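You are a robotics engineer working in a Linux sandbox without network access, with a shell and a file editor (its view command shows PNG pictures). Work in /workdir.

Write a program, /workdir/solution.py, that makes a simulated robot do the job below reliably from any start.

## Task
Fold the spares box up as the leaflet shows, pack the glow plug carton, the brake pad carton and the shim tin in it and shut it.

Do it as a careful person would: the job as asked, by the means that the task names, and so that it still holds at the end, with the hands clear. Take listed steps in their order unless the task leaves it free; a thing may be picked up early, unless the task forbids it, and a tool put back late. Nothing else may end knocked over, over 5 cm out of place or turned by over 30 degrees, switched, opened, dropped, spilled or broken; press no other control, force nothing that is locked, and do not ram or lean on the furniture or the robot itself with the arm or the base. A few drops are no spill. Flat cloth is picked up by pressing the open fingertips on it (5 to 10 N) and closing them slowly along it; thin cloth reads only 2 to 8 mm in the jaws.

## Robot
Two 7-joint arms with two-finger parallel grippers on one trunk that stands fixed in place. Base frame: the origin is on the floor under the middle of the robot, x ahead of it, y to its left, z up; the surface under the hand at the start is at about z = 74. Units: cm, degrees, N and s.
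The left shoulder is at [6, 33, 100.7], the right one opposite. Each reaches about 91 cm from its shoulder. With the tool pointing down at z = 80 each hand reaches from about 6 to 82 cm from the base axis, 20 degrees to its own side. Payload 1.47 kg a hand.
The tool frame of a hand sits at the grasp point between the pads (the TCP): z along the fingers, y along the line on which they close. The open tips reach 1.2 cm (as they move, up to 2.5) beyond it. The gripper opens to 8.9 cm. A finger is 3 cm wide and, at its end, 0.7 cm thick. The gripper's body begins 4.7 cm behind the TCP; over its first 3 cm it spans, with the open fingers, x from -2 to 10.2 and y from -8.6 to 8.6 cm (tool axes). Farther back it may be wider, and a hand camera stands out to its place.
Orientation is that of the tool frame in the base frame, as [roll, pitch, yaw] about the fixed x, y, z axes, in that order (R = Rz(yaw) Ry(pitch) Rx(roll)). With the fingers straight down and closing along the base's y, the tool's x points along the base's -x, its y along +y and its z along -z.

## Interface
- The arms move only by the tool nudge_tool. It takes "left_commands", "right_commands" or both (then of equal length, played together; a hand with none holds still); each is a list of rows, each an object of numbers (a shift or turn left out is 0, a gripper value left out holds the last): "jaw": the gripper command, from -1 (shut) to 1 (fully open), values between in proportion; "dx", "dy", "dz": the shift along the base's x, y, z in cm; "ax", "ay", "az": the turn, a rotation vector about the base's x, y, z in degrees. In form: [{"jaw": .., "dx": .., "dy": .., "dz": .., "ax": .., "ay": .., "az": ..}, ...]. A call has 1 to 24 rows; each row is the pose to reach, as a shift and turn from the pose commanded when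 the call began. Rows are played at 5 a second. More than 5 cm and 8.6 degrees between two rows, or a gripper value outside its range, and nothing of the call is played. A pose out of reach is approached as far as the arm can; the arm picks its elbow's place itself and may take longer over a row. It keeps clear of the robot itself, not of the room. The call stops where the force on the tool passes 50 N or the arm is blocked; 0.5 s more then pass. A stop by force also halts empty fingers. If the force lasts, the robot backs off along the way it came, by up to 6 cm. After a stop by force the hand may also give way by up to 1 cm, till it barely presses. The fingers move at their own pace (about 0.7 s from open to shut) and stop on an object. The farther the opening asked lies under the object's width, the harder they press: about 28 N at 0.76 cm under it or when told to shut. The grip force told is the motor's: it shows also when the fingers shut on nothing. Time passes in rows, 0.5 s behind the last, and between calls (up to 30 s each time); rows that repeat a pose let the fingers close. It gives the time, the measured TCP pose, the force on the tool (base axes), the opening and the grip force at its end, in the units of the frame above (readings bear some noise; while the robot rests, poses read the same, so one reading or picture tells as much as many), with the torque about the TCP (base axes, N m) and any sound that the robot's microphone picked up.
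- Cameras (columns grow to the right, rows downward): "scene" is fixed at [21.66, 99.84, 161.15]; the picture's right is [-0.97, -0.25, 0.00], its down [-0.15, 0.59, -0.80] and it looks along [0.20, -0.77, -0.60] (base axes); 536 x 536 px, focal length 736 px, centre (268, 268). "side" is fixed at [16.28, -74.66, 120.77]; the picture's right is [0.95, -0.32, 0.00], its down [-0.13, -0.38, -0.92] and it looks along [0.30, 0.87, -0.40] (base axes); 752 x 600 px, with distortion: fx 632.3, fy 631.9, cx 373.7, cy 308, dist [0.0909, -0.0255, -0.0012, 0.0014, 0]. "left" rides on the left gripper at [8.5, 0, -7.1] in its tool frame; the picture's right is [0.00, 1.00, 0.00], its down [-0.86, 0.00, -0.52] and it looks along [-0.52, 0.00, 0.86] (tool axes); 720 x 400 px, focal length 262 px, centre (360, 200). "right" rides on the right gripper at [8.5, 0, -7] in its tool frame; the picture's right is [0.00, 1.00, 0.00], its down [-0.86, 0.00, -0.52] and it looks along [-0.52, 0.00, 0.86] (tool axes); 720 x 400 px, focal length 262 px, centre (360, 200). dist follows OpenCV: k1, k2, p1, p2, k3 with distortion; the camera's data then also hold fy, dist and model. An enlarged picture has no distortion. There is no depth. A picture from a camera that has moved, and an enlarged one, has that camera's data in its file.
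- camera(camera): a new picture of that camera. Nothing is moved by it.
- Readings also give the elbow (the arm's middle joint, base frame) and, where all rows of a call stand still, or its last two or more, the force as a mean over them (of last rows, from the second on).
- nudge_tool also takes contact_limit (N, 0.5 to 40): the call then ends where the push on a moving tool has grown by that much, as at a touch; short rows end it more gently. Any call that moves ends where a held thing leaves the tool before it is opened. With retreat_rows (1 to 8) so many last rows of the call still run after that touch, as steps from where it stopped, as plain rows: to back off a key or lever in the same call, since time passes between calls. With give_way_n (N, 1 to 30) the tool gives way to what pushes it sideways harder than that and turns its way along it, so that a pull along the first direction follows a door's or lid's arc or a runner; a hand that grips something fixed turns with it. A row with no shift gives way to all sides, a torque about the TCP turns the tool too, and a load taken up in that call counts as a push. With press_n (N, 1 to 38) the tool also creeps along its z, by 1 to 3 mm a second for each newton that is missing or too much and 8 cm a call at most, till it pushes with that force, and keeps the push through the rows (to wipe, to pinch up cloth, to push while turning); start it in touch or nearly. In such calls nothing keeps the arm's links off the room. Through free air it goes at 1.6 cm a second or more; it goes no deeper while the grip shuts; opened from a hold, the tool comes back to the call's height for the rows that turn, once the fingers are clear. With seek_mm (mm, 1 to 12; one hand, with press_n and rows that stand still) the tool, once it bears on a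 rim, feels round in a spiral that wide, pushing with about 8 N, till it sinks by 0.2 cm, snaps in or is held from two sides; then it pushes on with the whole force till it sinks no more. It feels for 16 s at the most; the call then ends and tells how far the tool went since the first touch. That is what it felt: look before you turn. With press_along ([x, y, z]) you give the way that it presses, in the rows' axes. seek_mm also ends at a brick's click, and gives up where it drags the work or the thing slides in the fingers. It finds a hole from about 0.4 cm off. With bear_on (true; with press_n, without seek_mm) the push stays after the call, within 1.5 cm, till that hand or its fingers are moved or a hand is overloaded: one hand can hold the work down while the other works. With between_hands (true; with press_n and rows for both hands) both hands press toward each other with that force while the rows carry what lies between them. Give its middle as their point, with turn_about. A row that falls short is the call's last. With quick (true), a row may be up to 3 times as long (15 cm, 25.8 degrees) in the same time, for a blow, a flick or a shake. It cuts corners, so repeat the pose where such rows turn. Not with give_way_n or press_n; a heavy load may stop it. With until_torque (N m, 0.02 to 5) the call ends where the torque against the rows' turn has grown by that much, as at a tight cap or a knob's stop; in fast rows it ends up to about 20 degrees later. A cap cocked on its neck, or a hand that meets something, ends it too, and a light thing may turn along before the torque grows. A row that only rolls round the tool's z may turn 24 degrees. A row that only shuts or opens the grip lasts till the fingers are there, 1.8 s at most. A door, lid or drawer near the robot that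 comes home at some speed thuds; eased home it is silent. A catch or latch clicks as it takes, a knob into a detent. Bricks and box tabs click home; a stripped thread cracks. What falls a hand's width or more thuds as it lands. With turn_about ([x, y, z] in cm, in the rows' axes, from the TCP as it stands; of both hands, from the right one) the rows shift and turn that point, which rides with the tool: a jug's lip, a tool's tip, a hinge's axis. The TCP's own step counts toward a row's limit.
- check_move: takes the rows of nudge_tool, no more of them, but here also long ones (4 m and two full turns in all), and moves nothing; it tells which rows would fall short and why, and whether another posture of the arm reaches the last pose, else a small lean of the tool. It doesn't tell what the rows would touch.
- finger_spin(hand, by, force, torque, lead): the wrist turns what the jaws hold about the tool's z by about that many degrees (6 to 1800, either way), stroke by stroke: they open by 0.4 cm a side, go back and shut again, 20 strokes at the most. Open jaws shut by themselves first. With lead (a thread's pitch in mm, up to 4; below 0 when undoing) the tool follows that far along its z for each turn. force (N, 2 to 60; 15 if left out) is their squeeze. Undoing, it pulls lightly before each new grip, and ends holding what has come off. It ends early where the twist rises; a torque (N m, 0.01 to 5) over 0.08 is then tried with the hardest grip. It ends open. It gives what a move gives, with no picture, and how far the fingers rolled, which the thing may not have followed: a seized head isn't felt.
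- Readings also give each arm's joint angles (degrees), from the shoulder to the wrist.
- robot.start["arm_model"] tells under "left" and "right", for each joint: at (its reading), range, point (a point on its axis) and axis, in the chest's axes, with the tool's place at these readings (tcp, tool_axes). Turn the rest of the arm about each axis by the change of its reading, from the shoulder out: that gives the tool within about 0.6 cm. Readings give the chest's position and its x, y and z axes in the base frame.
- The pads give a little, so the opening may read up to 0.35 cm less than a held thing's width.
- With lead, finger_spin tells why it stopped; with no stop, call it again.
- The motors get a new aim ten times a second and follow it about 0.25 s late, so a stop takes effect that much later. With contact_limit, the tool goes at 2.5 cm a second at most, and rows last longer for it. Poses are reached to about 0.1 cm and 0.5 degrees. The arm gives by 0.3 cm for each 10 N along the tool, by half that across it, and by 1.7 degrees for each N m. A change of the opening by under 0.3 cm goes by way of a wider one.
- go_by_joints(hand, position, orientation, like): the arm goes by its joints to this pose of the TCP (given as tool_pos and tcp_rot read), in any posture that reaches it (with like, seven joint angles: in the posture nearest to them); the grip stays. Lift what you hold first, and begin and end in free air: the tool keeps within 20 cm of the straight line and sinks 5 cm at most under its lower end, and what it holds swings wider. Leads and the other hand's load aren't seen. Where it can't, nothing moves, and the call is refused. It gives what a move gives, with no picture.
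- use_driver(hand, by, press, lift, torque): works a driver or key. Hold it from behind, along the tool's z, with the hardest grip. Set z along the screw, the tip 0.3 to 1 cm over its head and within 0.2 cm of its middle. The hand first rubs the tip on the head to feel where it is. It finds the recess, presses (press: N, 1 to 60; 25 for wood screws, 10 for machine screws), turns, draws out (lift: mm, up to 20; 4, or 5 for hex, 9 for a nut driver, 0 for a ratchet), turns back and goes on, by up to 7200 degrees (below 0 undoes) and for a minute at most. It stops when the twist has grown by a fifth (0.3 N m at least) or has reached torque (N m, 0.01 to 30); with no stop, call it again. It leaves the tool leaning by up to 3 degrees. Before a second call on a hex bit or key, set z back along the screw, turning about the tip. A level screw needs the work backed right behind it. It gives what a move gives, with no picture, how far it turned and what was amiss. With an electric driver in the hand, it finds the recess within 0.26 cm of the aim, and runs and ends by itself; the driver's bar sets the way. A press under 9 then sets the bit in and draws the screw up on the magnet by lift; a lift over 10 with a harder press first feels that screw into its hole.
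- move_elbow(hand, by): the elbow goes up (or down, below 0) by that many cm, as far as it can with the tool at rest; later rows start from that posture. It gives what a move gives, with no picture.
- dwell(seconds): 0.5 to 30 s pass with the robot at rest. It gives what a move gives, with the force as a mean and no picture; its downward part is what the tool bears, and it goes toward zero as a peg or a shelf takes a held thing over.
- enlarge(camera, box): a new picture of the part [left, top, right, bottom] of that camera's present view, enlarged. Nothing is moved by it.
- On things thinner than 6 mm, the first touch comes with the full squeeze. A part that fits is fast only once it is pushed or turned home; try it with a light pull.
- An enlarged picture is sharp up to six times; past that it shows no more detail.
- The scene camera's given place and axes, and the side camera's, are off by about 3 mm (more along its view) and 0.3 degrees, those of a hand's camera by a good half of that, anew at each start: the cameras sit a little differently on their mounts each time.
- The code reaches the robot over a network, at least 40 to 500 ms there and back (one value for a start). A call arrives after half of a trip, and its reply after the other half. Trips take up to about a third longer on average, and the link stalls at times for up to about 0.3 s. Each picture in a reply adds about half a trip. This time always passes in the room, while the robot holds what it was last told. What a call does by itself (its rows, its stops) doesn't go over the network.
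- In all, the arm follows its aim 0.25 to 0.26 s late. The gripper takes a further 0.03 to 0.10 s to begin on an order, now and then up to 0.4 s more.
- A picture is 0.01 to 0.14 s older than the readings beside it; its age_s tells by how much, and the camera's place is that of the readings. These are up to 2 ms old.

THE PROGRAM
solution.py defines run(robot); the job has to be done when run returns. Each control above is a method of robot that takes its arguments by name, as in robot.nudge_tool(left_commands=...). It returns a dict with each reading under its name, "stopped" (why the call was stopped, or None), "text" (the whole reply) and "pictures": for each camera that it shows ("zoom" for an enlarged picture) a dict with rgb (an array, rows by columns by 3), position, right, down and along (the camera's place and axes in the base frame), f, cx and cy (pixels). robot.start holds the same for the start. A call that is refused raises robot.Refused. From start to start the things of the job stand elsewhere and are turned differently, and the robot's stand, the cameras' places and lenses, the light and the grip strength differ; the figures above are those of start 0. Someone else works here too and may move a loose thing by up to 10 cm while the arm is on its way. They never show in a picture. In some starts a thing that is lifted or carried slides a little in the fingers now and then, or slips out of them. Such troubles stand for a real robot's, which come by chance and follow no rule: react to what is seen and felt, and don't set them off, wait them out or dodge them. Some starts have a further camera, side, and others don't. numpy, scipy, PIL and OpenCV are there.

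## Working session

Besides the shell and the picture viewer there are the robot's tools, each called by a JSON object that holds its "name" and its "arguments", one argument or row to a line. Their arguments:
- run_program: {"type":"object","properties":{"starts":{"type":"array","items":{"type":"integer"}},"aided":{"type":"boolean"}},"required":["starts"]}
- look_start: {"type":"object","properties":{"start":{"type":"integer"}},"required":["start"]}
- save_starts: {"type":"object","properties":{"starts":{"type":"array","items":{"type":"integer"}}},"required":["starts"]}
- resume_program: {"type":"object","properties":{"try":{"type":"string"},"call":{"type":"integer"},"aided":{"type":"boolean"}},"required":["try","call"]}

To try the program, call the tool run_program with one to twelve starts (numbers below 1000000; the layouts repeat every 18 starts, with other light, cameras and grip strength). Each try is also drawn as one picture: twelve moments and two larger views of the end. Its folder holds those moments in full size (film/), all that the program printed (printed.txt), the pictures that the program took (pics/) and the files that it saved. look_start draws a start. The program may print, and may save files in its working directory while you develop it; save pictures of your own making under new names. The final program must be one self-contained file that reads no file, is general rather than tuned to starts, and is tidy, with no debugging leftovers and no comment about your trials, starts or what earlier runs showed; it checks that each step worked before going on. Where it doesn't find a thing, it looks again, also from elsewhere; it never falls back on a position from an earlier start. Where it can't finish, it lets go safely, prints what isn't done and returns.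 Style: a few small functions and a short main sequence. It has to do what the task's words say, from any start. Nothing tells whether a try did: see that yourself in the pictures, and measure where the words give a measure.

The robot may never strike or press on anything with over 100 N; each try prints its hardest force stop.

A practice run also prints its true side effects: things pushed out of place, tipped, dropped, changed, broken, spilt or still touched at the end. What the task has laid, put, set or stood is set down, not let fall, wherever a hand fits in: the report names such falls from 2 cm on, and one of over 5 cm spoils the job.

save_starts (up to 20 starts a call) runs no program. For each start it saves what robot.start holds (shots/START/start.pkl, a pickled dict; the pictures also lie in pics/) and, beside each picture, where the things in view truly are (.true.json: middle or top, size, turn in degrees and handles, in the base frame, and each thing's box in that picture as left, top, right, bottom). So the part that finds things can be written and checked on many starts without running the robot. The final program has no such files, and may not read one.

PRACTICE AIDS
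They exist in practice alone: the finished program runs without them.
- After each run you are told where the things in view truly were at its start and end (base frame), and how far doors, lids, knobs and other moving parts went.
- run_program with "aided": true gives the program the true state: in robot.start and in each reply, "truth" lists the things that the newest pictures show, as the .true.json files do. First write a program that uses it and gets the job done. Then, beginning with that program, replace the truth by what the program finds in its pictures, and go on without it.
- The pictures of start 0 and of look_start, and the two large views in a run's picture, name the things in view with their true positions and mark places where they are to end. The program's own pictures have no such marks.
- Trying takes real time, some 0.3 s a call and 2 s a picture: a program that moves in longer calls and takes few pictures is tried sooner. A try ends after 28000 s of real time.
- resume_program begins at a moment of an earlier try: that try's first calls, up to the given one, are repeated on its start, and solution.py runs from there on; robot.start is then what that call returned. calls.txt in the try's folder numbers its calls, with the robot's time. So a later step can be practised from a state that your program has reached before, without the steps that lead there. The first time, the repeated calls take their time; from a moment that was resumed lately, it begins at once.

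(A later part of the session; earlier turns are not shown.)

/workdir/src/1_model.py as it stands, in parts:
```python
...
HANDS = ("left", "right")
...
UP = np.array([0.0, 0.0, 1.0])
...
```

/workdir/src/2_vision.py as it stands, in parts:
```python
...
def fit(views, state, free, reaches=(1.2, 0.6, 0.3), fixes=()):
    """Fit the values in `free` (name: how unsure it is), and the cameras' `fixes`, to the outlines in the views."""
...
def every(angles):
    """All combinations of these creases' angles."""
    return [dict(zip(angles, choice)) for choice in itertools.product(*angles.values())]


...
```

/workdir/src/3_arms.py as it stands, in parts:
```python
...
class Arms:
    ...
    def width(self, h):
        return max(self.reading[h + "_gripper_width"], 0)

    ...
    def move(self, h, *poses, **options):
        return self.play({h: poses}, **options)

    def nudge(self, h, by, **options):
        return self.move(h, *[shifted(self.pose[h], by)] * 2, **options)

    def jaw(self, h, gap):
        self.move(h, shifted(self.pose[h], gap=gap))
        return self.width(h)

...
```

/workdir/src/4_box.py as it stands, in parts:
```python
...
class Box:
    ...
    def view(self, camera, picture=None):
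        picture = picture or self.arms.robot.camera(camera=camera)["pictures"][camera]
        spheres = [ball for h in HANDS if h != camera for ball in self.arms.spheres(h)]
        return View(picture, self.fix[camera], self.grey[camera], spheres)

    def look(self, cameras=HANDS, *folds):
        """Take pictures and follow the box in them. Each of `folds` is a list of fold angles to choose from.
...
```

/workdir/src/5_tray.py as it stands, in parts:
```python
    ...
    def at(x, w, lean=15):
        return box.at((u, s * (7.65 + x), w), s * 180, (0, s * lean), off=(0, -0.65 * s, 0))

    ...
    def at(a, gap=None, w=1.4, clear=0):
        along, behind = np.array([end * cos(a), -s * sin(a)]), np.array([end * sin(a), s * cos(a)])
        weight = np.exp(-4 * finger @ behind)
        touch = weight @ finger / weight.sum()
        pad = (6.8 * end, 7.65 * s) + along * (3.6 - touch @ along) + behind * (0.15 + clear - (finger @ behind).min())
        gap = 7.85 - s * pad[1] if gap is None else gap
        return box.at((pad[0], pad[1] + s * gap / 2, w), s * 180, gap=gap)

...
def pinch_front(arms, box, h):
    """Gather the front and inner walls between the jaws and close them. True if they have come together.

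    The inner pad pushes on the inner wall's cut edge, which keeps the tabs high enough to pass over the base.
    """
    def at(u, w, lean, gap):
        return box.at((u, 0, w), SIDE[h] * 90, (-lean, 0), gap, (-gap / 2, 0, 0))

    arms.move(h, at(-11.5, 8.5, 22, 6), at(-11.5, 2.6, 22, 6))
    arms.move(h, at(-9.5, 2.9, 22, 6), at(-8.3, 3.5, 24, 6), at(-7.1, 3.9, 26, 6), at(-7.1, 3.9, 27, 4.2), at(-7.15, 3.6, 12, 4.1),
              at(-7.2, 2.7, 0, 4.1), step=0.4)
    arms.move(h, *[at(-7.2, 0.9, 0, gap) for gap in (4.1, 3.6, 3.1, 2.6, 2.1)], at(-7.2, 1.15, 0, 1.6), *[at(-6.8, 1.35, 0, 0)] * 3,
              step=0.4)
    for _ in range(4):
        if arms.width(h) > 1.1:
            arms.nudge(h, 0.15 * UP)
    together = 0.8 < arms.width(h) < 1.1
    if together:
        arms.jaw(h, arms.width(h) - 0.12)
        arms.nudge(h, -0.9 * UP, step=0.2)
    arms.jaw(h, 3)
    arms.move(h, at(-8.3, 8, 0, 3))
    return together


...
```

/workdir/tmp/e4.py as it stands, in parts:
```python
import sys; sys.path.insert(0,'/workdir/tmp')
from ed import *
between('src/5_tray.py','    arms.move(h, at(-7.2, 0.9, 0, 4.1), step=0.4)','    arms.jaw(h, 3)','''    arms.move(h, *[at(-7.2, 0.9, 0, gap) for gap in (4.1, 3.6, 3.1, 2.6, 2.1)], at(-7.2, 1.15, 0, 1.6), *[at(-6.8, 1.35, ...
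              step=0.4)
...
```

```bash
cd /workdir; cat src/6_lid.py src/8_main.py dev.py
```

```text
# ---------------------------------------------------------------- the back wall and the lid

LID_FOLDS = every({"back": range(0, 91, 15), "lid": range(0, 91, 10)})
TAB_FOLDS = [every({tab: range(0, 91, 15)}) for tab in ("left wing", "right wing", "flap")]


def lid_axes(back, lid):
    """The middle of the lid's crease, the way along the lid, and the way out of its inner face."""
    e = back + lid
    return np.array([7.15 + 4.3 * cos(back), 0, 0.15 + 4.3 * sin(back)]), np.array([cos(e), 0, sin(e)]), np.array([-sin(e), 0, cos(e)])


def pinch_front_wall(arms, h, pose):
    if arms.move(h, pose, contact_limit=8, step=0.5) or not 0.7 < arms.jaw(h, 0) < 1.3:
        raise Failed("the front wall is not in the jaws")


def raise_back(arms, box):
    """Lift the tray by its front wall, put a finger under the lid, set the tray down and fold the back wall up."""
    h = min(HANDS, key=lambda k: stretch(k, box.at((16, SIDE[k] * 9, 4), 0, (0, SIDE[k] * 50))))
    s, grip = SIDE[h], OTHER[h]
    if box.state["back"] > 30:
        return

    def pinch(w, gap):
        return box.at((-6.8, -s * 3.3, w), -s * 90, (0, -s * 31), gap)

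    def under(v, w=3.6):
        return box.at((16, s * v, w), s * 90, (0, s * 50))

    def behind(back, lid, along, v, yaw, lean):
        crease, a, n = lid_axes(back, lid)
        return box.at(crease + a * along - n * 1.45 + (0, s * v, 0), s * yaw, (lean[0], s * lean[1]))

    for _ in range(3):
        arms.travel({grip: pinch(8, 3), h: under(18, 8)}, over=11)
        if box.look() < 0.8:
            break
    pinch_front_wall(arms, grip, pinch(2, 3))
    if arms.move(grip, pinch(8.5, 0), step=1.5, carrying=True):
        raise Failed("the tray slipped from the jaws")
    arms.move(h, under(16), under(9.3), step=2)
    arms.move(grip, pinch(2, 0), step=1)
    way = [behind(35, 0, 6, 9.3, 90, (0, 50)), behind(60, 0, 6, 9.3, 90, (0, 50)), behind(86, 0, 6.5, 9.3, 135, (5, 48)),
           behind(90, 20, 7.5, 7, 180, (10, 45)), behind(90, 42, 8, 5.5, 180, (15, 42))]
    arms.move(h, *way, step=0.8)
    arms.wait(6)
    arms.move(h, *way[3:1:-1], behind(45, 12, 6, 9.3, 90, (0, 50)), behind(35, 12, 6, 16, 90, (0, 50)), step=1.5)
    arms.move(h, box.at((6, s * 24, 16), s * 90, (0, s * 31)))
    arms.jaw(grip, 3)
    arms.move(grip, pinch(8, 3))
    box.state.update(back=44, lid=25)
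    box.survey(LID_FOLDS)
    if box.state["back"] < 30:
        raise Failed("the back wall is not up")


def handy_place(box):
    """A place on the blank's own strip of table where both hands get round the box best."""
    def cost(state):
        def away(h, u, v):
            return np.linalg.norm((spin(UP * state["turn"]) @ (u, v, 0))[:2] + (state["x"] - 6, state["y"] - 33 * SIDE[h]))

        far, near = max(away(h, 27, 34 * SIDE[h]) for h in HANDS), min(away(h, -22, 0) for h in HANDS)
        moved = np.hypot(state["x"] - box.state["x"], state["y"] - box.state["y"])
        return max(far - 65, 0) + max(20 - near, 0) + 0.4 * moved + 0.01 * abs(state["turn"] - box.state["turn"])

    return min(({**box.state, **dict(zip("xy", box.point((u, 0, 0)))), "turn": turn}
                for u in range(-7, 5) for turn in range(-20, 21, 2)), key=cost)


def bring_round(arms, box):
    """Slide the box by its front wall to where both hands can work on the lid."""
    here, there, h = box.state, handy_place(box), box.front_hand()
    if np.hypot(there["x"] - here["x"], there["y"] - here["y"]) < 2.5 and abs(there["turn"] - here["turn"]) < 7:
        return
    arms.travel({h: box.at((-6.8, 0, 7), SIDE[h] * 90, gap=3), OTHER[h]: park(box, OTHER[h])}, over=22)
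    pinch_front_wall(arms, h, box.at((-6.8, 0, 2.5), SIDE[h] * 90, gap=3))
    way = []
    for share in np.linspace(0, 1, 7):
        box.state = {**here, **{k: here[k] + share * (there[k] - here[k]) for k in PLACE}}
        way.append(box.at((-6.8, 0, 2.5), SIDE[h] * 90))
    arms.move(h, *way, step=1)
    arms.jaw(h, 3)
    arms.lift_off(h, 5)
    box.survey(LID_FOLDS)


def crease_wings(arms, box):
    """Pinch both wings and bend each in. They spring half way back, and will later press on the side walls."""
    crease, a, n = lid_axes(box.state["back"], box.state["lid"])

    def at(h, angle, gap, off=0):
        side = np.array([0, SIDE[h], 0])
        out = side * cos(angle) + n * sin(angle)
        rise = a * cos(35) + out * sin(35)
        return box.aimed(crease + side * 7.2 + a * 8 + out * 2.2 + rise * off, rise, -out, gap, SIDE[h] * (90 + angle))

    arms.travel({h: at(h, box.state[h + " wing"], 5, 7) for h in HANDS}, over=22)
    arms.play({h: [at(h, box.state[h + " wing"], 5), at(h, box.state[h + " wing"], 5)] for h in HANDS}, step=2)
    arms.play({h: [at(h, box.state[h + " wing"], 0)] for h in HANDS})
    if all(0.12 < arms.width(h) < 0.7 for h in HANDS):
        for h in HANDS:
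            arms.move(h, *[at(h, t, 0) for t in (*np.linspace(box.state[h + " wing"], 100, 14), 100, 100, *np.linspace(100, 55, 7))])
            box.state[h + " wing"] = 55
    for off in (0, 7):
        arms.play({h: [at(h, box.state[h + " wing"], 2, off)] for h in HANDS})


def lower_lid(arms, box):
    """Take the lid's edges in the open jaws from both sides, squeeze the wings and lead them in between the side walls."""
    def both(*stages, **options):
        def at(h, back, lid, v, along, tilt=35, off=0):
            crease, a, n = lid_axes(back, lid)
            side, camera, top = np.array([0, SIDE[h], 0]), np.array([cos(tilt), 0, -sin(tilt)]), np.array([sin(tilt), 0, cos(tilt)])
            upper = crease + a * along - n * (0.15 + 1.55 * abs(camera @ n) + off) + side * (v - 2.12)
            return box.aimed(upper - 1.06 * (top - side), top + side, camera, 3, SIDE[h] * 180)

        arms.play({h: [at(h, *stage) for stage in stages] for h in HANDS}, **options)

    rest = box.state["back"], box.state["lid"]
    tilt = np.clip(90 - sum(rest), 10, 30)
    arms.travel({h: box.at((12, SIDE[h] * 17, 14), SIDE[h] * 180, (0, SIDE[h] * 40), 3) for h in HANDS}, over=18)
    both((*rest, 15, 11, tilt, 2), (*rest, 8.6, 11, tilt, 2))
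    both(*[stage for stage in ((62, 28, 8.6, 10.5, 25), (78, 32, 8.6, 9.7)) if sum(stage[:2]) > sum(rest)], (86, 36, 8.5, 9), step=0.7)
    box.state.update({"back": 80, "lid": 42})
    box.look(HANDS, every({"back": (70, 80, 90), "lid": (35, 45)}))
    both((86, 36, 8.5, 9), (86, 36, 6.8, 9), (91, 45, 6.8, 9), (91, 55, 6.8, 9), *[(91, 64, 6.8, 9)] * 2, (91, 64, 8, 9), step=0.5)
    both((91, 64, 11, 9, 35, 4), step=1)
    box.state.update({"back": 90, "lid": 61, "left wing": 88, "right wing": 88})


def flap_point(slope, flap, r):
    """The point of the flap's outer face `r` from its crease, with the lid `slope` degrees ajar."""
    b = flap - slope
    return np.array([7.15 - 13.35 * cos(slope) - r * cos(b) - 0.15 * sin(b), 0, 4.45 + 13.35 * sin(slope) - r * sin(b) + 0.15 * cos(b)])


def tuck_flap(arms, box, h):
    """With the other hand behind the box, crease the flap, then lead it in behind the front wall with the lid."""
    s, backer = SIDE[h], OTHER[h]
    slope = 180 - box.state["back"] - box.state["lid"]

    def behind(u, w):
        return box.at((u, -s * 0.6, w), -s * 90, (0, -s * 20))

    def on_edge(slope, flap, lean, push):
        return box.at(flap_point(slope, flap, 3.55) + (push, 0, 0), s * 90, (lean, 0), off=(0.65, 0, 0.9))

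    def round_corner(slope, flap, r, gap, off=0):
        return box.at(flap_point(slope, flap, r), s * 90, (-40, 0), gap, (-gap / 2, 0, -off))

    def on_lid(slope, lean, up=0):
        return box.at((7.15 - 11.1 * cos(slope), 0, 4.58 + 11.1 * sin(slope) + up), s * 90, (-lean, 0), 2.7, (1.35, 0, 0))

    arms.travel({backer: behind(10.5, 9), h: on_edge(slope, 0, 15, -3)}, over=19)
    arms.move(backer, behind(10, 2.2), behind(8.65, 2.2), step=1.5)
    if box.state["flap"] < 35:
        arms.move(h, on_edge(slope, 0, 15, -1), on_edge(slope, 0, 15, 0), step=0.5)
        arms.move(h, *[on_edge(slope - sunk, flap, lean, 0.4) for sunk, flap, lean in
                       ((1, 12, 15), (2, 25, 15), (2, 45, 10), (2, 70, 0), (2, 90, -5))], step=0.3)
        arms.move(h, shifted(arms.pose[h], box.way((-3, 0, 0.5))), shifted(arms.pose[h], box.way((-6, 0, 3))), step=1)
        box.look(HANDS, every({"lid": range(50, 71, 5), "flap": range(0, 91, 15)}))
        slope = 180 - box.state["back"] - box.state["lid"]
    arms.move(h, round_corner(slope, 40, 2.3, 4.7, 2.5))
    arms.move(h, *[round_corner(slope, flap, 2.3, 4.7) for flap in (40, 60, 80, 100)], step=0.5)
    arms.move(h, *[round_corner(slope - 2, 100, 2.3, gap) for gap in (4, 3.3, 2.7, 2.7)], step=0.5)
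    arms.move(h, round_corner(22, 110, 2.2, 2.7), round_corner(17, 110, 2.1, 2.7), round_corner(11.5, 110, 2.1, 2.7),
              on_lid(11, 38), on_lid(8.5, 28), on_lid(5.5, 18), on_lid(3.5, 11), step=0.3)
    arms.play({h: [on_lid(3.5, 11, 5)] * 2, backer: [behind(10, 2.2), behind(10, 9)]})
    box.state.update(back=89, lid=87, flap=90)


def press_lid(arms, box, h):
    """Press the lid flush, with a fingertip that also covers the front wall. Gives the height at which it stopped."""
    s = SIDE[h]
    arms.travel({h: box.at((-5.6, 0, 7), s * 180), OTHER[h]: box.lookout(OTHER[h], 4, 14, 30)}, over=11)
    arms.move(h, box.at((-5.6, 0, 4), s * 180), contact_limit=12, step=0.3)
    height = box.local(arms.measured(h)[0])[2] - tip_length(0)
    arms.lift_off(h)
    return height



def shut(arms, box):
    """Do what the lid, its wings and its flap still need, till it is seen to stay shut."""
    pressed = False
    for _ in range(9):
        slope, wing = 180 - box.state["back"] - box.state["lid"], min(box.state[h + " wing"] for h in HANDS)
        if slope > 45 and wing < 35:
            crease_wings(arms, box)
        elif slope > 45:
            lower_lid(arms, box)
        elif wing < 70 or slope < 12 and box.state["flap"] < 50:
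            raise Failed("a wing or the flap is outside")
        elif slope > 12:
            tuck_flap(arms, box, box.front_hand())
        elif not pressed:
            pressed = press_lid(arms, box, box.front_hand()) < 5
        else:
            return
        box.survey(LID_FOLDS, *TAB_FOLDS)
    raise Failed("the lid does not stay shut")


# ---------------------------------------------------------------- the job
# Each step comes with the creases to look at anew if it has to be taken up again.

STEPS = (
    ("find the blank", find_blank, None),
    ("fold the tray", fold_tray, (FRONT_FOLDS, *SIDE_FOLDS.values(), FRONT_FOLDS)),
    ("raise the back wall", raise_back, (LID_FOLDS,)),
    ("pack the spares", pack, (LID_FOLDS,)),
    ("bring the box round", bring_round, (LID_FOLDS,)),
    ("shut the lid", shut, (LID_FOLDS, *TAB_FOLDS)),
)


def attempt(arms, box, step, folds):
    """Take a step; after a mishap let go, look at the box and go on from what is seen. True if the step is done."""
    for again in range(4):
        try:
            if again:
                box.holder = None
                arms.let_go()
                if folds:
                    arms.rest()
                    box.survey(*folds)
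            step(arms, box)
            return True
        except (Failed, arms.robot.Refused) as mishap:
            print("Mishap:", mishap)
    return False


def stand_back(arms, box):
    arms.let_go()
    arms.travel({h: park(box, h) for h in HANDS}, over=24)


def run(robot):
    arms = Arms(robot)
    box = Box(arms)
    undone = list(itertools.dropwhile(lambda step: attempt(arms, box, *step[1:]), STEPS))
    attempt(arms, box, stand_back, None)
    print("Not done: " + ", ".join(name for name, _, _ in undone) if undone else "The box is packed and shut.")

# ======== development wrapper ========
import sys, pickle, time, traceback
np.set_printoptions(precision=2, suppress=True, linewidth=200)
SHORT={'left side':'LS','right side':'RS','left front ear':'LF','right front ear':'RF','left back ear':'LB','right back ear':'RB','front wall':'FW','wall top':'WT','inner wall':'IW','back wall':'BW','lid':'LID','left lid wing':'LW','right lid wing':'RW','lid flap':'FL'}
MINE={'left side':'LS','right side':'RS','left front ear':'LF','right front ear':'RF','left back ear':'LB','right back ear':'RB','front':'FW','top':'WT','inner':'IW','back':'BW','lid':'LID','left wing':'LW','right wing':'RW','flap':'FL'}
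class DEV: T={}; last={}; box=None; n=0; looks=0; log=open('log.txt','w'); lastbox=None; pics=[]; t=0
def L(*a,show=False):
    print(*a,file=DEV.log,flush=True)
    if show: print(*a)
def where():
    f=sys._getframe(2); names=[]
    while f:
        if f.f_code.co_name not in ('play','move','nudge','jaw','press','lift_off','travel','call','wait','both','_call','_play','<lambda>','<listcomp>','attempt','_look','survey'): names.append(f'{f.f_code.co_name}:{f.f_lineno}')
        f=f.f_back
    return names[0]
def truth_note(r):
    for t in r.get('truth',[]): DEV.T[t['name']]=t
    now={v:DEV.T['spares box '+k]['now'] for k,v in SHORT.items() if 'spares box '+k in DEV.T}
    ch={k:v for k,v in now.items() if abs(v-DEV.last.get(k,0))>1.4}; DEV.last.update(ch)
    s=' '.join(f'{k}={v:.0f}' for k,v in ch.items())
    b=DEV.T.get('spares box')
    if b:
        k=(b['centre'][0],b['centre'][1],b['yaw']+90,b['tilt'])
        if DEV.lastbox is None or np.abs(np.subtract(k,DEV.lastbox)*[1,1,.15,.15]).max()>0.19: s+=f' box{k}'; DEV.lastbox=k
    return s
class Spy:
    def __init__(s,robot): s.r=robot; s.start=robot.start; s.Refused=robot.Refused; truth_note(robot.start)
    def __getattr__(s,name):
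        def f(**k):
            DEV.n+=1; r=getattr(s.r,name)(**k); DEV.t=r.get('time_s',DEV.t)
            if name=='camera':
                for t in r.get('truth',[]): DEV.T[t['name']]=t
            return r
        return f
_play=Arms.play
def play_(s,ways,step=4.0,*a,**k):
    gap=99; far=0
    for row in s.rows(ways,step):
        P={**s.pose,**dict(zip(ways,row))}
        gap=min(gap,room_between(*map(balls,P.values()))); far=max(far,*[stretch(h,P[h]) for h in ways])
    DEV.warn=(f' GAP{gap:.1f}' if gap<0.5 else '')+(f' FAR{far:.0f}' if far>69 else '')
    return _play(s,ways,step,*a,**k)
Arms.play=play_
_call=Arms.call
def call_(s,name,**k):
    w=where() if False else None
    _call(s,name,**k); r=s.reading; B=DEV.box; out=[]
    f=sys._getframe(1)
    while f.f_code.co_name in ('play','play_','move','nudge','jaw','press','lift_off','travel','wait','both','survey'): f=f.f_back
    for h in HANDS:
        F=B.local(s.force(h)+B.point((0,0,0)))
        if h+'_commands' in k or (np.linalg.norm(F)>2.5 and F[2]<25):
            p,R=s.measured(h); t=B.local(p+R[:,2]*tip_length(s.width(h)))
            out.append(f'{h[0]}({t[0]:.1f},{t[1]:.1f},{t[2]:.1f})'+(f'F({F[0]:.0f},{F[1]:.0f},{F[2]:.0f})' if np.linalg.norm(F)>2 else '')+(f'w{s.width(h):.2f}' if abs(s.width(h)-s.pose[h][6])>0.15 else ''))
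    extra=[l[:150] for l in r['text'].split('\n') if 'heard' in l or 'short by' in l or 'blocked' in l]
    st=r['stopped'] or ''
    for h in HANDS:
        q=r[h+'_joint angles']
        if h+'_commands' in k and (abs(q[0])>140 or q[1]<0): extra.append(f'{h[0]}j({q[0]:.0f},{q[1]:.0f})')
    if 'short by' in r['text'] or name=='go_by_joints': extra.append(str([np.round(r[h+'_joint angles']).astype(int).tolist() for h in HANDS]))
    L(DEV.n,f'{f.f_code.co_name}',*out,truth_note(r),getattr(DEV,'warn',''),('STOP:'+st[11:75]) if st else '',*extra); DEV.warn=''
Arms.call=call_
_view=Box.view
def view_(s,camera,picture=None):
    picture=picture or s.arms.robot.camera(camera=camera)['pictures'][camera]
    v=_view(s,camera,picture); v.rec=(camera,picture,[x for h in HANDS if h!=camera for x in s.arms.spheres(h)]); DEV.pics.append(v.rec); return v
Box.view=view_
def compare(s,names):
    b=DEV.T.get('spares box'); S=s.state
    now={v:DEV.T['spares box '+k]['now'] for k,v in SHORT.items() if 'spares box '+k in DEV.T}
    e=f"err({S['x']-b['centre'][0]:.2f},{S['y']-b['centre'][1]:.2f},{S['turn']-b['yaw']-90:.1f})" if b else f"at({S['x']:.1f},{S['y']:.1f},{S['turn']:.0f})"
    return e+' '+' '.join(f"{MINE[k]}={S[k]:.0f}"+(f"/{now[MINE[k]]:.0f}" if MINE[k] in now else '') for k in names)
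_look=Box.look
def look_(s,cameras=HANDS,*folds):
    before=dict(s.state); DEV.pics=[]; t0=time.process_time(); DEV.looks+=1
    try: return _look(s,cameras,*folds)
    finally:
        pickle.dump(dict(pics=DEV.pics,before=before,after=s.state,folds=folds,fix=s.fix,grey=s.grey,truth=dict(DEV.T)),open(f'look{DEV.looks:02d}.pkl','wb'))
        L(DEV.n,f'LOOK{DEV.looks}',compare(s,[k for c in folds for k in c[0]]),'agree',[round(float(agreement([v],s.state)),2) for v in s.views],f'{time.process_time()-t0:.1f}s')
Box.look=look_
_init=Box.__init__
def init_(s,arms): _init(s,arms); DEV.box=s
Box.__init__=init_
def spy(name,after):
    g=globals()[name]
    def f(*a,**k):
        r=g(*a,**k); after(r,*a); return r
    globals()[name]=f
def item_err(name,p):
    t=DEV.T.get(name)
    return f"{name[:4]}"+(f" err({p[0]-t['centre'][0]:.2f},{p[1]-t['centre'][1]:.2f},{nearest(p[2]-t['yaw'],0,180):.0f})" if t else f'{p}')
spy('find_blank',lambda r,a,b:L(DEV.n,'BLANK',compare(b,[]),f"z{b.state['z']:.2f}",b.fix['left'],b.fix['right']))
spy('roomier_shift',lambda r,b:L('  shift',r))
spy('track_spares',lambda r,b:L('  spares',*[item_err(n,p) for n,p in b.spares.items()]))
spy('spot_spare',lambda r,V,n,p,w:w<20 and (L('  spot',r is not None and item_err(n,r)),pickle.dump(dict(pics=[v.rec for v in V],fix=DEV.box.fix,grey=DEV.box.grey,name=n,near=p,truth=dict(DEV.T)),open(f'spot{DEV.n:03d}.pkl','wb'))))
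spy('plan_grasp',lambda r,*a:L('  plan',r))
def mark(name):
    g=globals()[name]
    def f(*a,**k):
        pickle.dump(dict(state=DEV.box.state,fix=DEV.box.fix,grey=DEV.box.grey,spares=DEV.box.spares,pose=DEV.box.arms.pose,unsure=DEV.box.arms.unsure,holder=DEV.box.holder,locked=DEV.box.locked),open(f'mark{DEV.n:03d}_{name}.pkl','wb'))
        L(f'== {name} {[x for x in a if isinstance(x,(str,int,float))]} call {DEV.n} t={DEV.t}'); return g(*a,**k)
    globals()[name]=f
for _n in ('hold_down','raise_side','fold_ears','lock_front','raise_back','pack','pack_spare','bring_round','crease_wings','lower_lid','tuck_flap','press_lid'): mark(_n)
STEPS=tuple((n,globals()[f.__name__],x) for n,f,x in STEPS)
_print=print
def print(*a,**k):
    _print(*a,**k)
    if not k and a and str(a[0]).startswith(('Mishap','Not done','The box')): _print(DEV.n,'!!',*a,file=DEV.log,flush=True)
def restore(robot,d,pose=True):
    arms=Arms(robot); box=Box(arms); box.state=d['state']; box.fix={k:np.array(v) for k,v in d['fix'].items()}
    box.grey={k:np.array(v,np.float32) for k,v in d['grey'].items()}; box.spares={k:np.array(v) for k,v in d['spares'].items()}
    if pose: arms.pose={k:np.array(v) for k,v in d['pose'].items()}; arms.unsure=set(d['unsure'])
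    box.holder=d['holder']; box.locked=d['locked']; return arms,box
_run=run
def run(robot):
    t0=time.time()
    try: (globals().get('experiment') or _run)(Spy(robot))
    except Exception: L(traceback.format_exc()[-700:],show=True)
    L(f'END real {time.time()-t0:.0f}s',' '.join(f'{k}={v:.0f}' for k,v in DEV.last.items()),show=True)
```

```bash
cd /workdir; cat src/7_pack.py; cat mkexp.py brief.sh lg.sh
```

```text
# ---------------------------------------------------------------- the spares
# A spare's place is (x, y, turn of its long side).

SPARES = {"glow plug carton": (5.2, 3.2), "brake pad carton": (5.6, 3.6), "shim tin": (4.1, 4.1)}
HUES = {"glow plug carton": (0, 22, 0.12), "brake pad carton": (-150, 28, 0.09), "shim tin": (137, 28, 0.2)}
SLOTS = {"glow plug carton": ((-1.5, -4), (-2.4, -3.3)), "brake pad carton": ((-1.3, 4), (-2.3, 3.3)), "shim tin": ((3.2, 0),)}
HEIGHT = 1.8
OVER_WALL = 5.25


def painted(view, name):
    """The pixels that have this spare's colour."""
    hue, spread, least = HUES[name]
    colour = view.hue - view.grey
    strength = colour @ np.array([cos(hue), sin(hue)], np.float32)
    return ((strength > least) & (strength > cos(spread) * np.linalg.norm(colour, axis=2)) & (view.rgb.max(2) > 35)).astype(np.uint8)


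def footprint(name, place):
    """Points round the foot of a spare."""
    if name == "shim tin":
        outline = [(cos(a), sin(a), 0) for a in range(0, 360, 20)]
    else:
        outline = [(x, y, 0) for x in (-1, -0.5, 0, 0.5, 1) for y in (-1, 0, 1) if 1 in (abs(x), abs(y))]
    return np.multiply(outline, (*SPARES[name], 0)) / 2 @ spin(UP * place[2]).T + (place[0], place[1], TABLE)


def room_at(points, spares):
    """How near these points come to these spares, seen from above; below zero if they lie over one."""
    room = 99
    for name, place in spares.items():
        off = abs((np.atleast_2d(points)[:, :2] - place[:2]) @ spin(UP * place[2])[:2, :2])
        corner = SPARES[name][0] / 2 if name == "shim tin" else 0
        off += corner - np.divide(SPARES[name], 2)
        room = min(room, (np.linalg.norm(np.maximum(off, 0), axis=1) + np.minimum(off.max(1), 0)).min() - corner)
    return room


def patches(view, name):
    """The rough places of the patches that have this spare's colour and size."""
    mask = cv2.morphologyEx(painted(view, name), cv2.MORPH_OPEN, np.ones((2, 2)))
    size = int(1.3 * view.f / (view.eye[2] - TABLE))
    for contour in cv2.findContours(cv2.morphologyEx(mask, cv2.MORPH_CLOSE, np.ones((size, size))), cv2.RETR_EXTERNAL,
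                                    cv2.CHAIN_APPROX_NONE)[0]:
        flat = view.on_level(contour[:, 0], TABLE + 1.3)[:, :2].astype(np.float32)
        middle, sides, turn = cv2.minAreaRect(flat)
        if 4.5 < cv2.contourArea(cv2.convexHull(flat)) < 45 and 1.5 < min(sides) and max(sides) < 9.5:
            yield np.array([*middle, turn if sides[0] > sides[1] else turn + 90])


def fit_spare(view, name, place):
    """Fit the spare's shape to what differs from the ground around it. Also gives the share of it that is in sight."""
    def shape(place, grow=0):
        foot = footprint(name, place)
        foot += grow * unit(foot - foot.mean(0))
        hull = cv2.convexHull(view.project(np.r_[foot, foot + HEIGHT * UP]).astype(np.float32))
        mask = cv2.fillConvexPoly(np.zeros(view.tint.shape, np.uint8), np.round(hull * 16).astype(np.int32), 1, cv2.LINE_8, 4)
        return mask > 0, cv2.contourArea(hull)

    def climb(place):
        for size in (0.6, 0.3, 0.15, 0.07):
            steps = np.r_[np.zeros((1, 3)), np.diag([size, size, 20 * size]), -np.diag([size, size, 20 * size])]
            for _ in range(3):
                place = max(place + steps, key=cover)
        return place

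    def cover(place):
        return score[shape(place)[0]].sum()

    ring = shape(place, 2.5)[0] & ~shape(place, 1)[0] & (view.clear > 0)
    ground = np.median(view.hue[ring], axis=0) if ring.any() else view.grey
    score = np.clip(np.linalg.norm(view.hue - ground, axis=2) / 0.06 - 2, -1, 0.5) * view.clear * (view.lit > 0)
    for other in SPARES:
        score[painted(view, other) > 0] = 1 if other == name else -1
    place = max((climb(place + (0, 0, turn)) for turn in ((0,) if name == "shim tin" else (0, 60, 120))), key=cover)
    mask, area = shape(place)
    return place, (score[mask] > 0).sum() / area


def spot_spare(views, name, near, within):
    """The spare's place, from the view that shows it best; None if none shows it within that distance of `near`."""
    seen = [(np.hypot(*(place - near)[:2]), place, view) for view in views for place in patches(view, name)]
    nearest_off = min((off for off, _, _ in seen), default=99)
    fits = [(*fit_spare(view, name, place), view) for off, place, view in seen if off < min(within, nearest_off + 4)]
    best = max(fits, key=lambda f: min(f[1], 0.85) - np.linalg.norm(f[2].eye - (*f[0][:2], TABLE)) / 200, default=(None, 0))
    return best[0] if best[1] > 0.3 else None


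def track_spares(box):
    """Note where the box's last pictures show the spares."""
    for name in SPARES:
        place = spot_spare(box.views, name, box.point((0, 0, 0)), 42)
        if place is not None:
            box.spares[name] = place


def search_spare(arms, box, name):
    """Look for a spare with the scene camera, and from above the table all round the box."""
    for u, v in itertools.product((0, -14, 14), (-20, 20)):
        h = "left" if v > 0 else "right"
        arms.travel({h: box.lookout(h, u, abs(v), 36, 180 if u > 0 else 90), OTHER[h]: park(box, OTHER[h])}, over=24)
        place = spot_spare([box.view(h), box.view("scene")], name, box.point((0, 0, 0)), 42)
        if place is not None:
            box.spares[name] = place
            return
    raise Failed(f"the {name} was not found")


# ---------------------------------------------------------------- packing

def packed(box, place):
    u, v, _ = box.local(np.array([*place[:2], TABLE]))
    return abs(u) < 5.5 and abs(v) < 6.3


def park(box, h):
    y = SIDE[h] * max(40, SIDE[h] * box.state["y"] + 28)
    return np.array([35, y, TABLE + 28, 135 * SIDE[h], 0, 0, OPEN])


def grasp_pose(place, height, yaw, gap, lean):
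    """The hand `height` above where its shut fingers just clear the table at this place, leaning about their line of closing."""
    tilt = spin(UP * yaw) @ (0, lean, 0)
    tip = np.array([*place[:2], TABLE + height + 1.55 * abs(sin(lean))])
    return np.array([*(tip + spin(tilt) @ UP * 2.65), yaw, *tilt[:2], gap])


def crowding(box, h, poses):
    """A cost for how near these hand poses come to the box, the other spares and the end of the arm's reach."""
    card = np.pad(card_points(box.state), ((0, 0), (0, 1)))
    hand = np.concatenate([balls(pose) for pose in poses])
    low = hand[hand[:, 2] - hand[:, 3] < TABLE + HEIGHT + 0.6]
    room = min(room_between(hand, card), room_at(low, box.spares) - 0.7 if len(low) else 9)
    return 9 * max(0.8 - room, 0) + 3 * max(max(stretch(h, pose) for pose in poses) - 67, 0)


def plan_grasp(box, h, name, place):
    """The way to take a spare with most room and least lean: across which of its sides, the yaw and the lean."""
    def cost(plan):
        k, yaw, lean = plan
        poses = [grasp_pose(place, height, yaw, SPARES[name][k] + 2.2, lean) for height in (0, 4, 8, 12)]
        return crowding(box, h, poses) + abs(lean) / 5 + k + abs(yaw - 110 * SIDE[h]) / 100

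    turns = [(0, a) for a in range(0, 180, 15)] if name == "shim tin" else [(0, place[2] + 90), (1, place[2])]
    yaws = [(k, nearest(yaw + flip, 150 * SIDE[h])) for k, yaw in turns for flip in (0, 180)]
    return min(((k, yaw, lean) for k, yaw in yaws if 20 < SIDE[h] * yaw < 270 for lean in range(-24, 25, 8)), key=cost)


def plan_carry(box, h, name, k, lean):
    """The poses that take a held spare over the wall to a free place in the tray, and the one that sets it down there."""
    start, width, turn = box.arms.pose[h], SPARES[name][k], box.state["turn"]

    def over(u, v, height, gap=width):
        return grasp_pose(box.point((u, v, 0)), height, turn + 90 * SIDE[h], gap, lean)

    def slot_cost(slot):
        foot = footprint(name, (*box.point((*slot, 0))[:2], turn + 90 * k))
        room = min(room_at(foot, box.spares), *(6.3 - abs(box.local(foot)[:, :2]).max(0)))
        fingers = crowding(box, h, [over(*slot, 1.5, width + 0.9)])
        return 20 * max(0.3 - room, 0) + fingers / 3 + np.hypot(*np.subtract(slot, SLOTS[name][k]))

    def way_cost(way):
        poses = [pose for a, b in zip(way, way[1:]) for pose in np.linspace(a, b, 7)]
        return crowding(box, h, poses) + np.linalg.norm(np.diff(np.array(way)[:, :3], axis=0), axis=1).sum() / 20

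    u, v = min([SLOTS[name][k], *itertools.product(np.arange(-3.5, 4.6), np.arange(-4.5, 4.6))], key=slot_cost)
    lifted = shifted(start, UP * OVER_WALL, width)
    u0, v0, _ = box.local(start[:3])
    ways = [[lifted, over(u, v, OVER_WALL)]]
    for out in (0, 4, 8):
        aside = np.sign(v0) * out
        ways.append([lifted, shifted(lifted, box.way((0, aside, 0))), shifted(lifted, box.way((min(u, u0) - u0, aside, 0))),
                     over(u, v, OVER_WALL)])
    return [shifted(pose, gap=0) for pose in (*min(ways, key=way_cost), over(u, v, -0.4))]


def pack_spare(arms, box, name):
    """Take one spare from the table and set it down in the tray. Its place is unknown till it is seen again."""
    place = box.spares.pop(name)
    h = "left" if box.local(np.array([*place[:2], TABLE]))[1] > 0 else "right"
    arms.travel({OTHER[h]: park(box, OTHER[h])}, over=24)
    for _ in range(4):
        k, yaw, lean = plan_grasp(box, h, name, place)
        width, before = SPARES[name][k], place
        arms.travel({h: grasp_pose(place, 5.5, yaw, width + 2.2, lean)}, over=24)
        place = spot_spare([box.view(h)], name, before, 14)
        if place is None or packed(box, place):
            return
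        if np.hypot(*(place - before)[:2]) < 1.5:
            break
    yaw = yaw if name == "shim tin" else nearest(place[2] + 90 - 90 * k, yaw, 180)
    arms.move(h, grasp_pose(place, 2, yaw, width + 2.2, lean))
    if not arms.move(h, grasp_pose(place, 0, yaw, width + 2.2, lean), contact_limit=6, step=0.5):
        if abs(arms.jaw(h, 0) - width) < 0.5:
            *way, down = plan_carry(box, h, name, k, lean)
            if not arms.move(h, *way, step=2.5, carrying=True) and arms.width(h) > width - 1:
                arms.move(h, down, contact_limit=4, step=0.5, carrying=True)
        arms.jaw(h, min(arms.width(h) + 0.9, OPEN))
    arms.lift_off(h, 8)


def pack(arms, box):
    """Pack one spare after the other, till all three have been seen in the tray."""
    for _ in range(10):
        track_spares(box)
        todo = [name for name in SPARES if name not in box.spares or not packed(box, box.spares[name])]
        if not todo:
            return
        if todo[0] not in box.spares:
            search_spare(arms, box, todo[0])
        if not packed(box, box.spares[todo[0]]):
            pack_spare(arms, box, todo[0])
        box.survey(LID_FOLDS)
    raise Failed("not all is packed")
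#!/usr/bin/env python3
# mkexp.py markfile usepose 'code' : build solution.py with an experiment that restores a mark and runs code
import sys,pickle,numpy as np,subprocess
d=pickle.load(open(sys.argv[1],'rb'))
def conv(x):
    if isinstance(x,dict): return {k:conv(v) for k,v in x.items()}
    if isinstance(x,(np.ndarray,np.generic)): return x.tolist()
    if isinstance(x,set): return list(x)
    return x
code='\n'.join('    '+l for l in sys.argv[3].split('\n'))
open('/workdir/exp.py','w').write(f"def experiment(robot):\n    arms,box=restore(robot,{conv(d)!r},{sys.argv[2]})\n{code}\n")
subprocess.run(['/workdir/build.sh','dev','exp.py'])
#!/bin/bash
# brief.sh RUNPREFIX : one-screen digest per start
for d in runs/$1*; do echo "#### $d"; grep -E "^==|!!|passed its limit|blocked|short by|Error|END" $d/log.txt | sed -E 's/^== ([a-z_]+) \[(.*)\] call ([0-9]+).*/\1@\3/' | cut -c1-170 | awk '/@[0-9]+$/{printf "%s ",$0; n=1; next}{if(n)print ""; n=0; print}END{print ""}'; done
#!/bin/bash
# lg.sh run from to : compact log lines between call numbers
awk -v a=$2 -v b=$3 '/^[0-9]+ /{n=$1} n>=a&&n<=b' runs/$1/log.txt | sed -E 's/STOP:row ([0-9]+) \([a-z]+ hand\): the (force|held)[^:]*( heard.*)?$/S:\2\3/; s/ +/ /g; s/[lr]j\([-0-9,]*\)//g; s/np.float64//g' | cut -c1-${4:-140}
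```

```bash
cd /workdir; echo; ./lg.sh 049_start13 325 375 170
```

```text
325 shut l(4.0,10.6,26.4)w8.88 r(4.2,-10.7,26.6)w8.88 
327 LOOK26 err(-0.12,-0.01,-0.4) BW=44/46 LID=20/19 LW=49/49 RW=50/50 FL=1/-0 agree [0.95, 1.0] 0.5s
== lower_lid [] call 327 t=640.2
328 lower_lid l(12.1,17.0,13.9)w2.97 r(12.1,-17.2,14.0)w2.95 
329 lower_lid l(17.7,7.7,10.3) r(18.0,-7.6,10.4) 
330 lower_lid l(4.5,7.6,12.4) r(4.6,-7.8,12.7) BW=80 LID=29 box(43.2, -4.0, 2.0, 0) 
331 lower_lid l(2.8,7.4,11.5) r(2.8,-7.6,11.6) BW=86 LID=32 LW=52 RW=52 
333 LOOK27 err(-0.18,-0.12,-0.6) BW=71/86 LID=29/32 agree [0.55, 0.65] 0.2s
334 lower_lid l(-1.3,6.0,7.6)F(1,5,2) r(-1.3,-6.1,7.7)F(0,-6,-0) BW=91 LID=58 LW=92 RW=96 box(41.3, -4.3, 2.0, 0) 
335 lower_lid l(-1.5,6.9,7.6) r(-1.4,-7.1,7.8) LW=86 RW=86 box(41.1, -4.2, 2.0, 0) 
336 lower_lid l(0.1,9.9,11.2) r(0.4,-10.1,11.4) 
337 shut l(4.0,10.5,26.3)w8.85 r(4.1,-10.5,26.5)w8.83 WT=85 
338 shut l(4.0,10.5,26.3) r(4.1,-10.6,26.5) 
340 LOOK28 err(-0.08,-0.01,0.4) BW=89/91 LID=58/57 LW=90/86 RW=90/86 FL=4/-0 agree [1.0, 0.98] 0.5s
== tuck_flap ['left'] call 340 t=666.9
341 tuck_flap l(-10.8,-0.0,12.9)w0.00 r(10.7,-0.9,9.1)w0.00 
342 tuck_flap r(8.8,-0.8,2.2) 
343 tuck_flap l(-8.1,-0.1,13.0)F(-4,-1,3) r(9.0,-0.9,2.2)F(3,-0,-1) box(41.4, -4.3, 3.0, 0) 
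344 tuck_flap l(-7.0,0.0,7.8)F(-3,-0,1) r(8.9,-0.9,2.2)F(3,-0,-1) FL=88 
345 tuck_flap l(-6.4,0.0,7.4)F(-2,-1,1) r(8.9,-0.9,2.2)F(3,-1,1) FL=98 box(41.2, -4.2, 2.0, 0) 
346 tuck_flap l(-12.4,0.0,10.3) FL=49 
348 LOOK29 err(0.04,0.05,0.4) LID=57/56 FL=49/49 agree [0.97, 0.97] 0.3s
349 tuck_flap l(-5.9,0.0,15.3)w4.64 
350 tuck_flap l(-3.2,-0.0,11.3)F(-4,1,2) FL=93 
351 tuck_flap l(-4.2,-0.0,10.2)F(-3,0,1)w2.73 r(8.7,-0.9,2.2)F(4,-1,0) FL=95 
352 tuck_flap l(-5.1,-0.1,5.4) LID=82 
353 tuck_flap l(-5.2,-0.0,4.9)F(0,-0,3) LID=86 FL=93 
354 tuck_flap l(-5.4,0.1,9.8) r(10.0,-0.9,9.0) 
355 shut l(3.9,10.6,26.6)w8.88 r(4.1,-10.6,26.6)w8.89 
357 LOOK30 err(-0.15,0.04,-0.1) BW=86/90 LID=89/86 LW=90/87 RW=90/87 FL=64/93 agree [1.0, 1.0] 0.6s
357 !! Mishap: a wing or the flap is outside
358 let_go r(4.4,-11.2,27.3) 
359 let_go l(4.0,11.1,27.3) 
360 rest [[-65, 33, 93, 102, -34, 82, -56], [-88, 47, 114, 128, -17, 60, -57]]
361 rest [[-65, 33, 93, 102, -34, 82, -56], [-65, 34, 93, 102, -34, 82, -56]]
362 attempt l(4.0,10.6,26.5) r(4.0,-10.5,26.6) 
364 LOOK31 err(-0.15,0.08,-0.2) BW=87/90 LID=91/86 LW=90/87 RW=90/87 FL=59/93 agree [1.0, 1.0] 0.5s
364 !! Mishap: a wing or the flap is outside
365 let_go l(4.0,11.1,27.3) 
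366 let_go r(4.0,-11.0,27.5) 
367 rest [[-65, 34, 93, 102, -34, 82, -56], [-85, 53, 114, 128, -24, 62, -50]]
368 rest [[-65, 34, 93, 102, -34, 82, -56], [-65, 34, 93, 102, -34, 82, -56]]
369 attempt l(4.0,10.4,26.5) r(4.0,-10.5,26.5) 
371 LOOK32 err(-0.15,0.03,-0.1) BW=86/90 LID=89/86 LW=90/87 RW=90/87 FL=64/93 agree [1.0, 1.0] 0.5s
371 !! Mishap: a wing or the flap is outside
372 let_go l(4.0,11.1,27.4) 
373 let_go r(4.0,-10.9,27.4) 
374 rest [[-65, 33, 92, 102, -33, 81, -57], [-85, 54, 114, 128, -25, 62, -50]]
375 rest [[-65, 33, 93, 102, -33, 81, -56], [-65, 33, 93, 102, -34, 82, -56]]
```

```bash
cd /workdir; ls runs | tail -12; cat runs/05[01]*/log.txt | cut -c1-150
```

```text
047_start8
048_start1
048_start10
048_start11
049_start0
049_start1
049_start10
049_start11
049_start13
049_start8
050_start13
051_start13
1 pinch_front l(-8.7,-0.2,3.7)w6.05   
2 pinch_front l(-5.1,-0.1,3.4)F(-2,-1,0)w4.03 LF=93 RF=90 FW=90 WT=68 IW=41  
3 pinch_front l(-5.0,-0.1,2.8)F(-0,1,3) WT=73 IW=45  
4 pinch_front l(-5.1,-0.0,1.0)F(-0,-0,2) LF=90 FW=88 WT=78 IW=47  
5 pinch_front l(-5.8,-0.0,0.8)w2.73 WT=66 IW=88  
6 pinch_front l(-6.3,-0.1,0.9)F(-2,2,-0)w1.73 LS=88 WT=76 IW=92  
7 pinch_front l(-6.7,-0.1,1.0)w0.98 FW=90 WT=70 IW=110  
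8 pinch_front l(-6.7,-0.1,1.0)w0.98   
9 pinch_front l(-6.7,-0.1,0.9)F(2,9,12)w0.98   
10 pinch_front l(-6.7,-0.1,0.8)w2.98 IW=107  
11 pinch_front l(-6.8,-0.2,8.0)   
12 press_front l(-6.8,-0.2,6.0)w0.00   
13 press_front l(-6.8,-0.1,4.7) WT=77 IW=102  STOP:row 6 (left hand): the force on the tool changed by as much as w
14 press_front l(-6.7,-0.3,4.5)F(-1,8,21) WT=81 IW=98   heard: click, click
15 press_front l(-6.8,-0.1,6.7)   
END real 38s LS=88 RS=88 LF=90 RF=90 LB=90 RB=89 FW=90 WT=81 IW=98
1 pinch_front l(-8.7,-0.2,3.7)w6.05   
2 pinch_front l(-5.1,-0.1,3.3)F(-2,0,2)w4.16 RF=90 FW=89 WT=69 IW=41  
3 pinch_front l(-5.0,-0.1,2.9)F(-1,-1,2) RF=91 FW=91 WT=74 IW=44  
4 pinch_front l(-6.7,0.0,0.9)F(1,-1,-7)w0.95 LS=88 RF=90 WT=70 IW=110  
5 pinch_front l(-6.7,-0.1,0.9)w0.90   
6 pinch_front l(-6.7,-0.1,0.9)F(-0,4,9)w0.98 WT=71  
7 pinch_front l(-6.7,-0.1,0.9)w2.96 IW=107  
8 pinch_front l(-6.7,0.0,7.9)   
9 press_front l(-6.7,-0.1,5.8)w0.01   
10 press_front l(-6.7,-0.0,4.7) WT=76 IW=102  STOP:row 6 (left hand): the force on the tool changed by as much as w
11 press_front l(-6.5,-0.4,4.5)F(-1,11,27) WT=88 IW=91   heard: click, click
12 press_front l(-6.6,-0.1,6.3)   
END real 38s LS=88 RS=88 RF=90 LB=90 RB=89 FW=91 WT=88 IW=91
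```

```bash
cd /workdir; cat tmp/ed.py; python3 - <<'E'
import sys; sys.path.insert(0,'/workdir/tmp')
s=open('src/5_tray.py').read()
old=s[s.index("    arms.move(h, *[at(-7.2, 0.9, 0, gap) for gap in (4.1, 3.6"):s.index("    arms.jaw(h, 3)\n    arms.move(h, at(-8.3, 8, 0, 3))")]
new='''    arms.move(h, *[at(-7.2, 0.9, 0, gap) for gap in (4.1, 3.6, 3.1, 2.6, 2.1)], at(-7.2, 1, 0, 1.6), *[at(-6.8, 1.05, 0, 0)] * 3, step=0.4)
    for _ in range(4):
        if arms.width(h) > 1.1:
            arms.nudge(h, 0.15 * UP)
    together = 0.8 < arms.width(h) < 1.1
'''
s=s.replace(old,new); open('src/5_tray.py','w').write(s)
s=open('src/6_lid.py').read()
s=s.replace('''    box.state.update({"back": 80, "lid": 42})
    box.look(HANDS, every({"back": (70, 80, 90), "lid": (35, 45)}))
''','''    box.state = fit([box.view(h) for h in HANDS], {**box.state, "back": 87, "lid": 32},
                    {"x": 1, "y": 1, "turn": 2, "back": 2, "lid": 3}, (1.5, 0.8, 0.3))
''')
s=s.replace("    return height\n\n\n\n","    return height\n\n\n")
open('src/6_lid.py','w').write(s)
E
ls runs/049_start13/*.pkl | grep mark; ./mkexp.py runs/049_start13/mark327_lower_lid.pkl True 'shut(arms,box); stand_back(arms,box)'
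```

```text
def sub(path, old, new):
    path='/workdir/'+path
    s=open(path).read(); assert old in s, (path, old[:60]); open(path,'w').write(s.replace(old,new,1))
def between(path, a, b, new):
    path='/workdir/'+path
    s=open(path).read(); i=s.index(a); j=s.index(b,i) if b else len(s); open(path,'w').write(s[:i]+new+s[j:])
runs/049_start13/mark008_hold_down.pkl
runs/049_start13/mark018_raise_side.pkl
runs/049_start13/mark035_hold_down.pkl
runs/049_start13/mark046_raise_side.pkl
runs/049_start13/mark065_fold_ears.pkl
runs/049_start13/mark078_hold_down.pkl
runs/049_start13/mark089_fold_ears.pkl
runs/049_start13/mark102_lock_front.pkl
runs/049_start13/mark215_hold_down.pkl
runs/049_start13/mark225_fold_ears.pkl
runs/049_start13/mark225_lock_front.pkl
runs/049_start13/mark247_raise_back.pkl
runs/049_start13/mark266_pack.pkl
runs/049_start13/mark266_pack_spare.pkl
runs/049_start13/mark279_pack_spare.pkl
runs/049_start13/mark293_pack_spare.pkl
runs/049_start13/mark306_bring_round.pkl
runs/049_start13/mark315_crease_wings.pkl
runs/049_start13/mark327_lower_lid.pkl
runs/049_start13/mark340_tuck_flap.pkl
```

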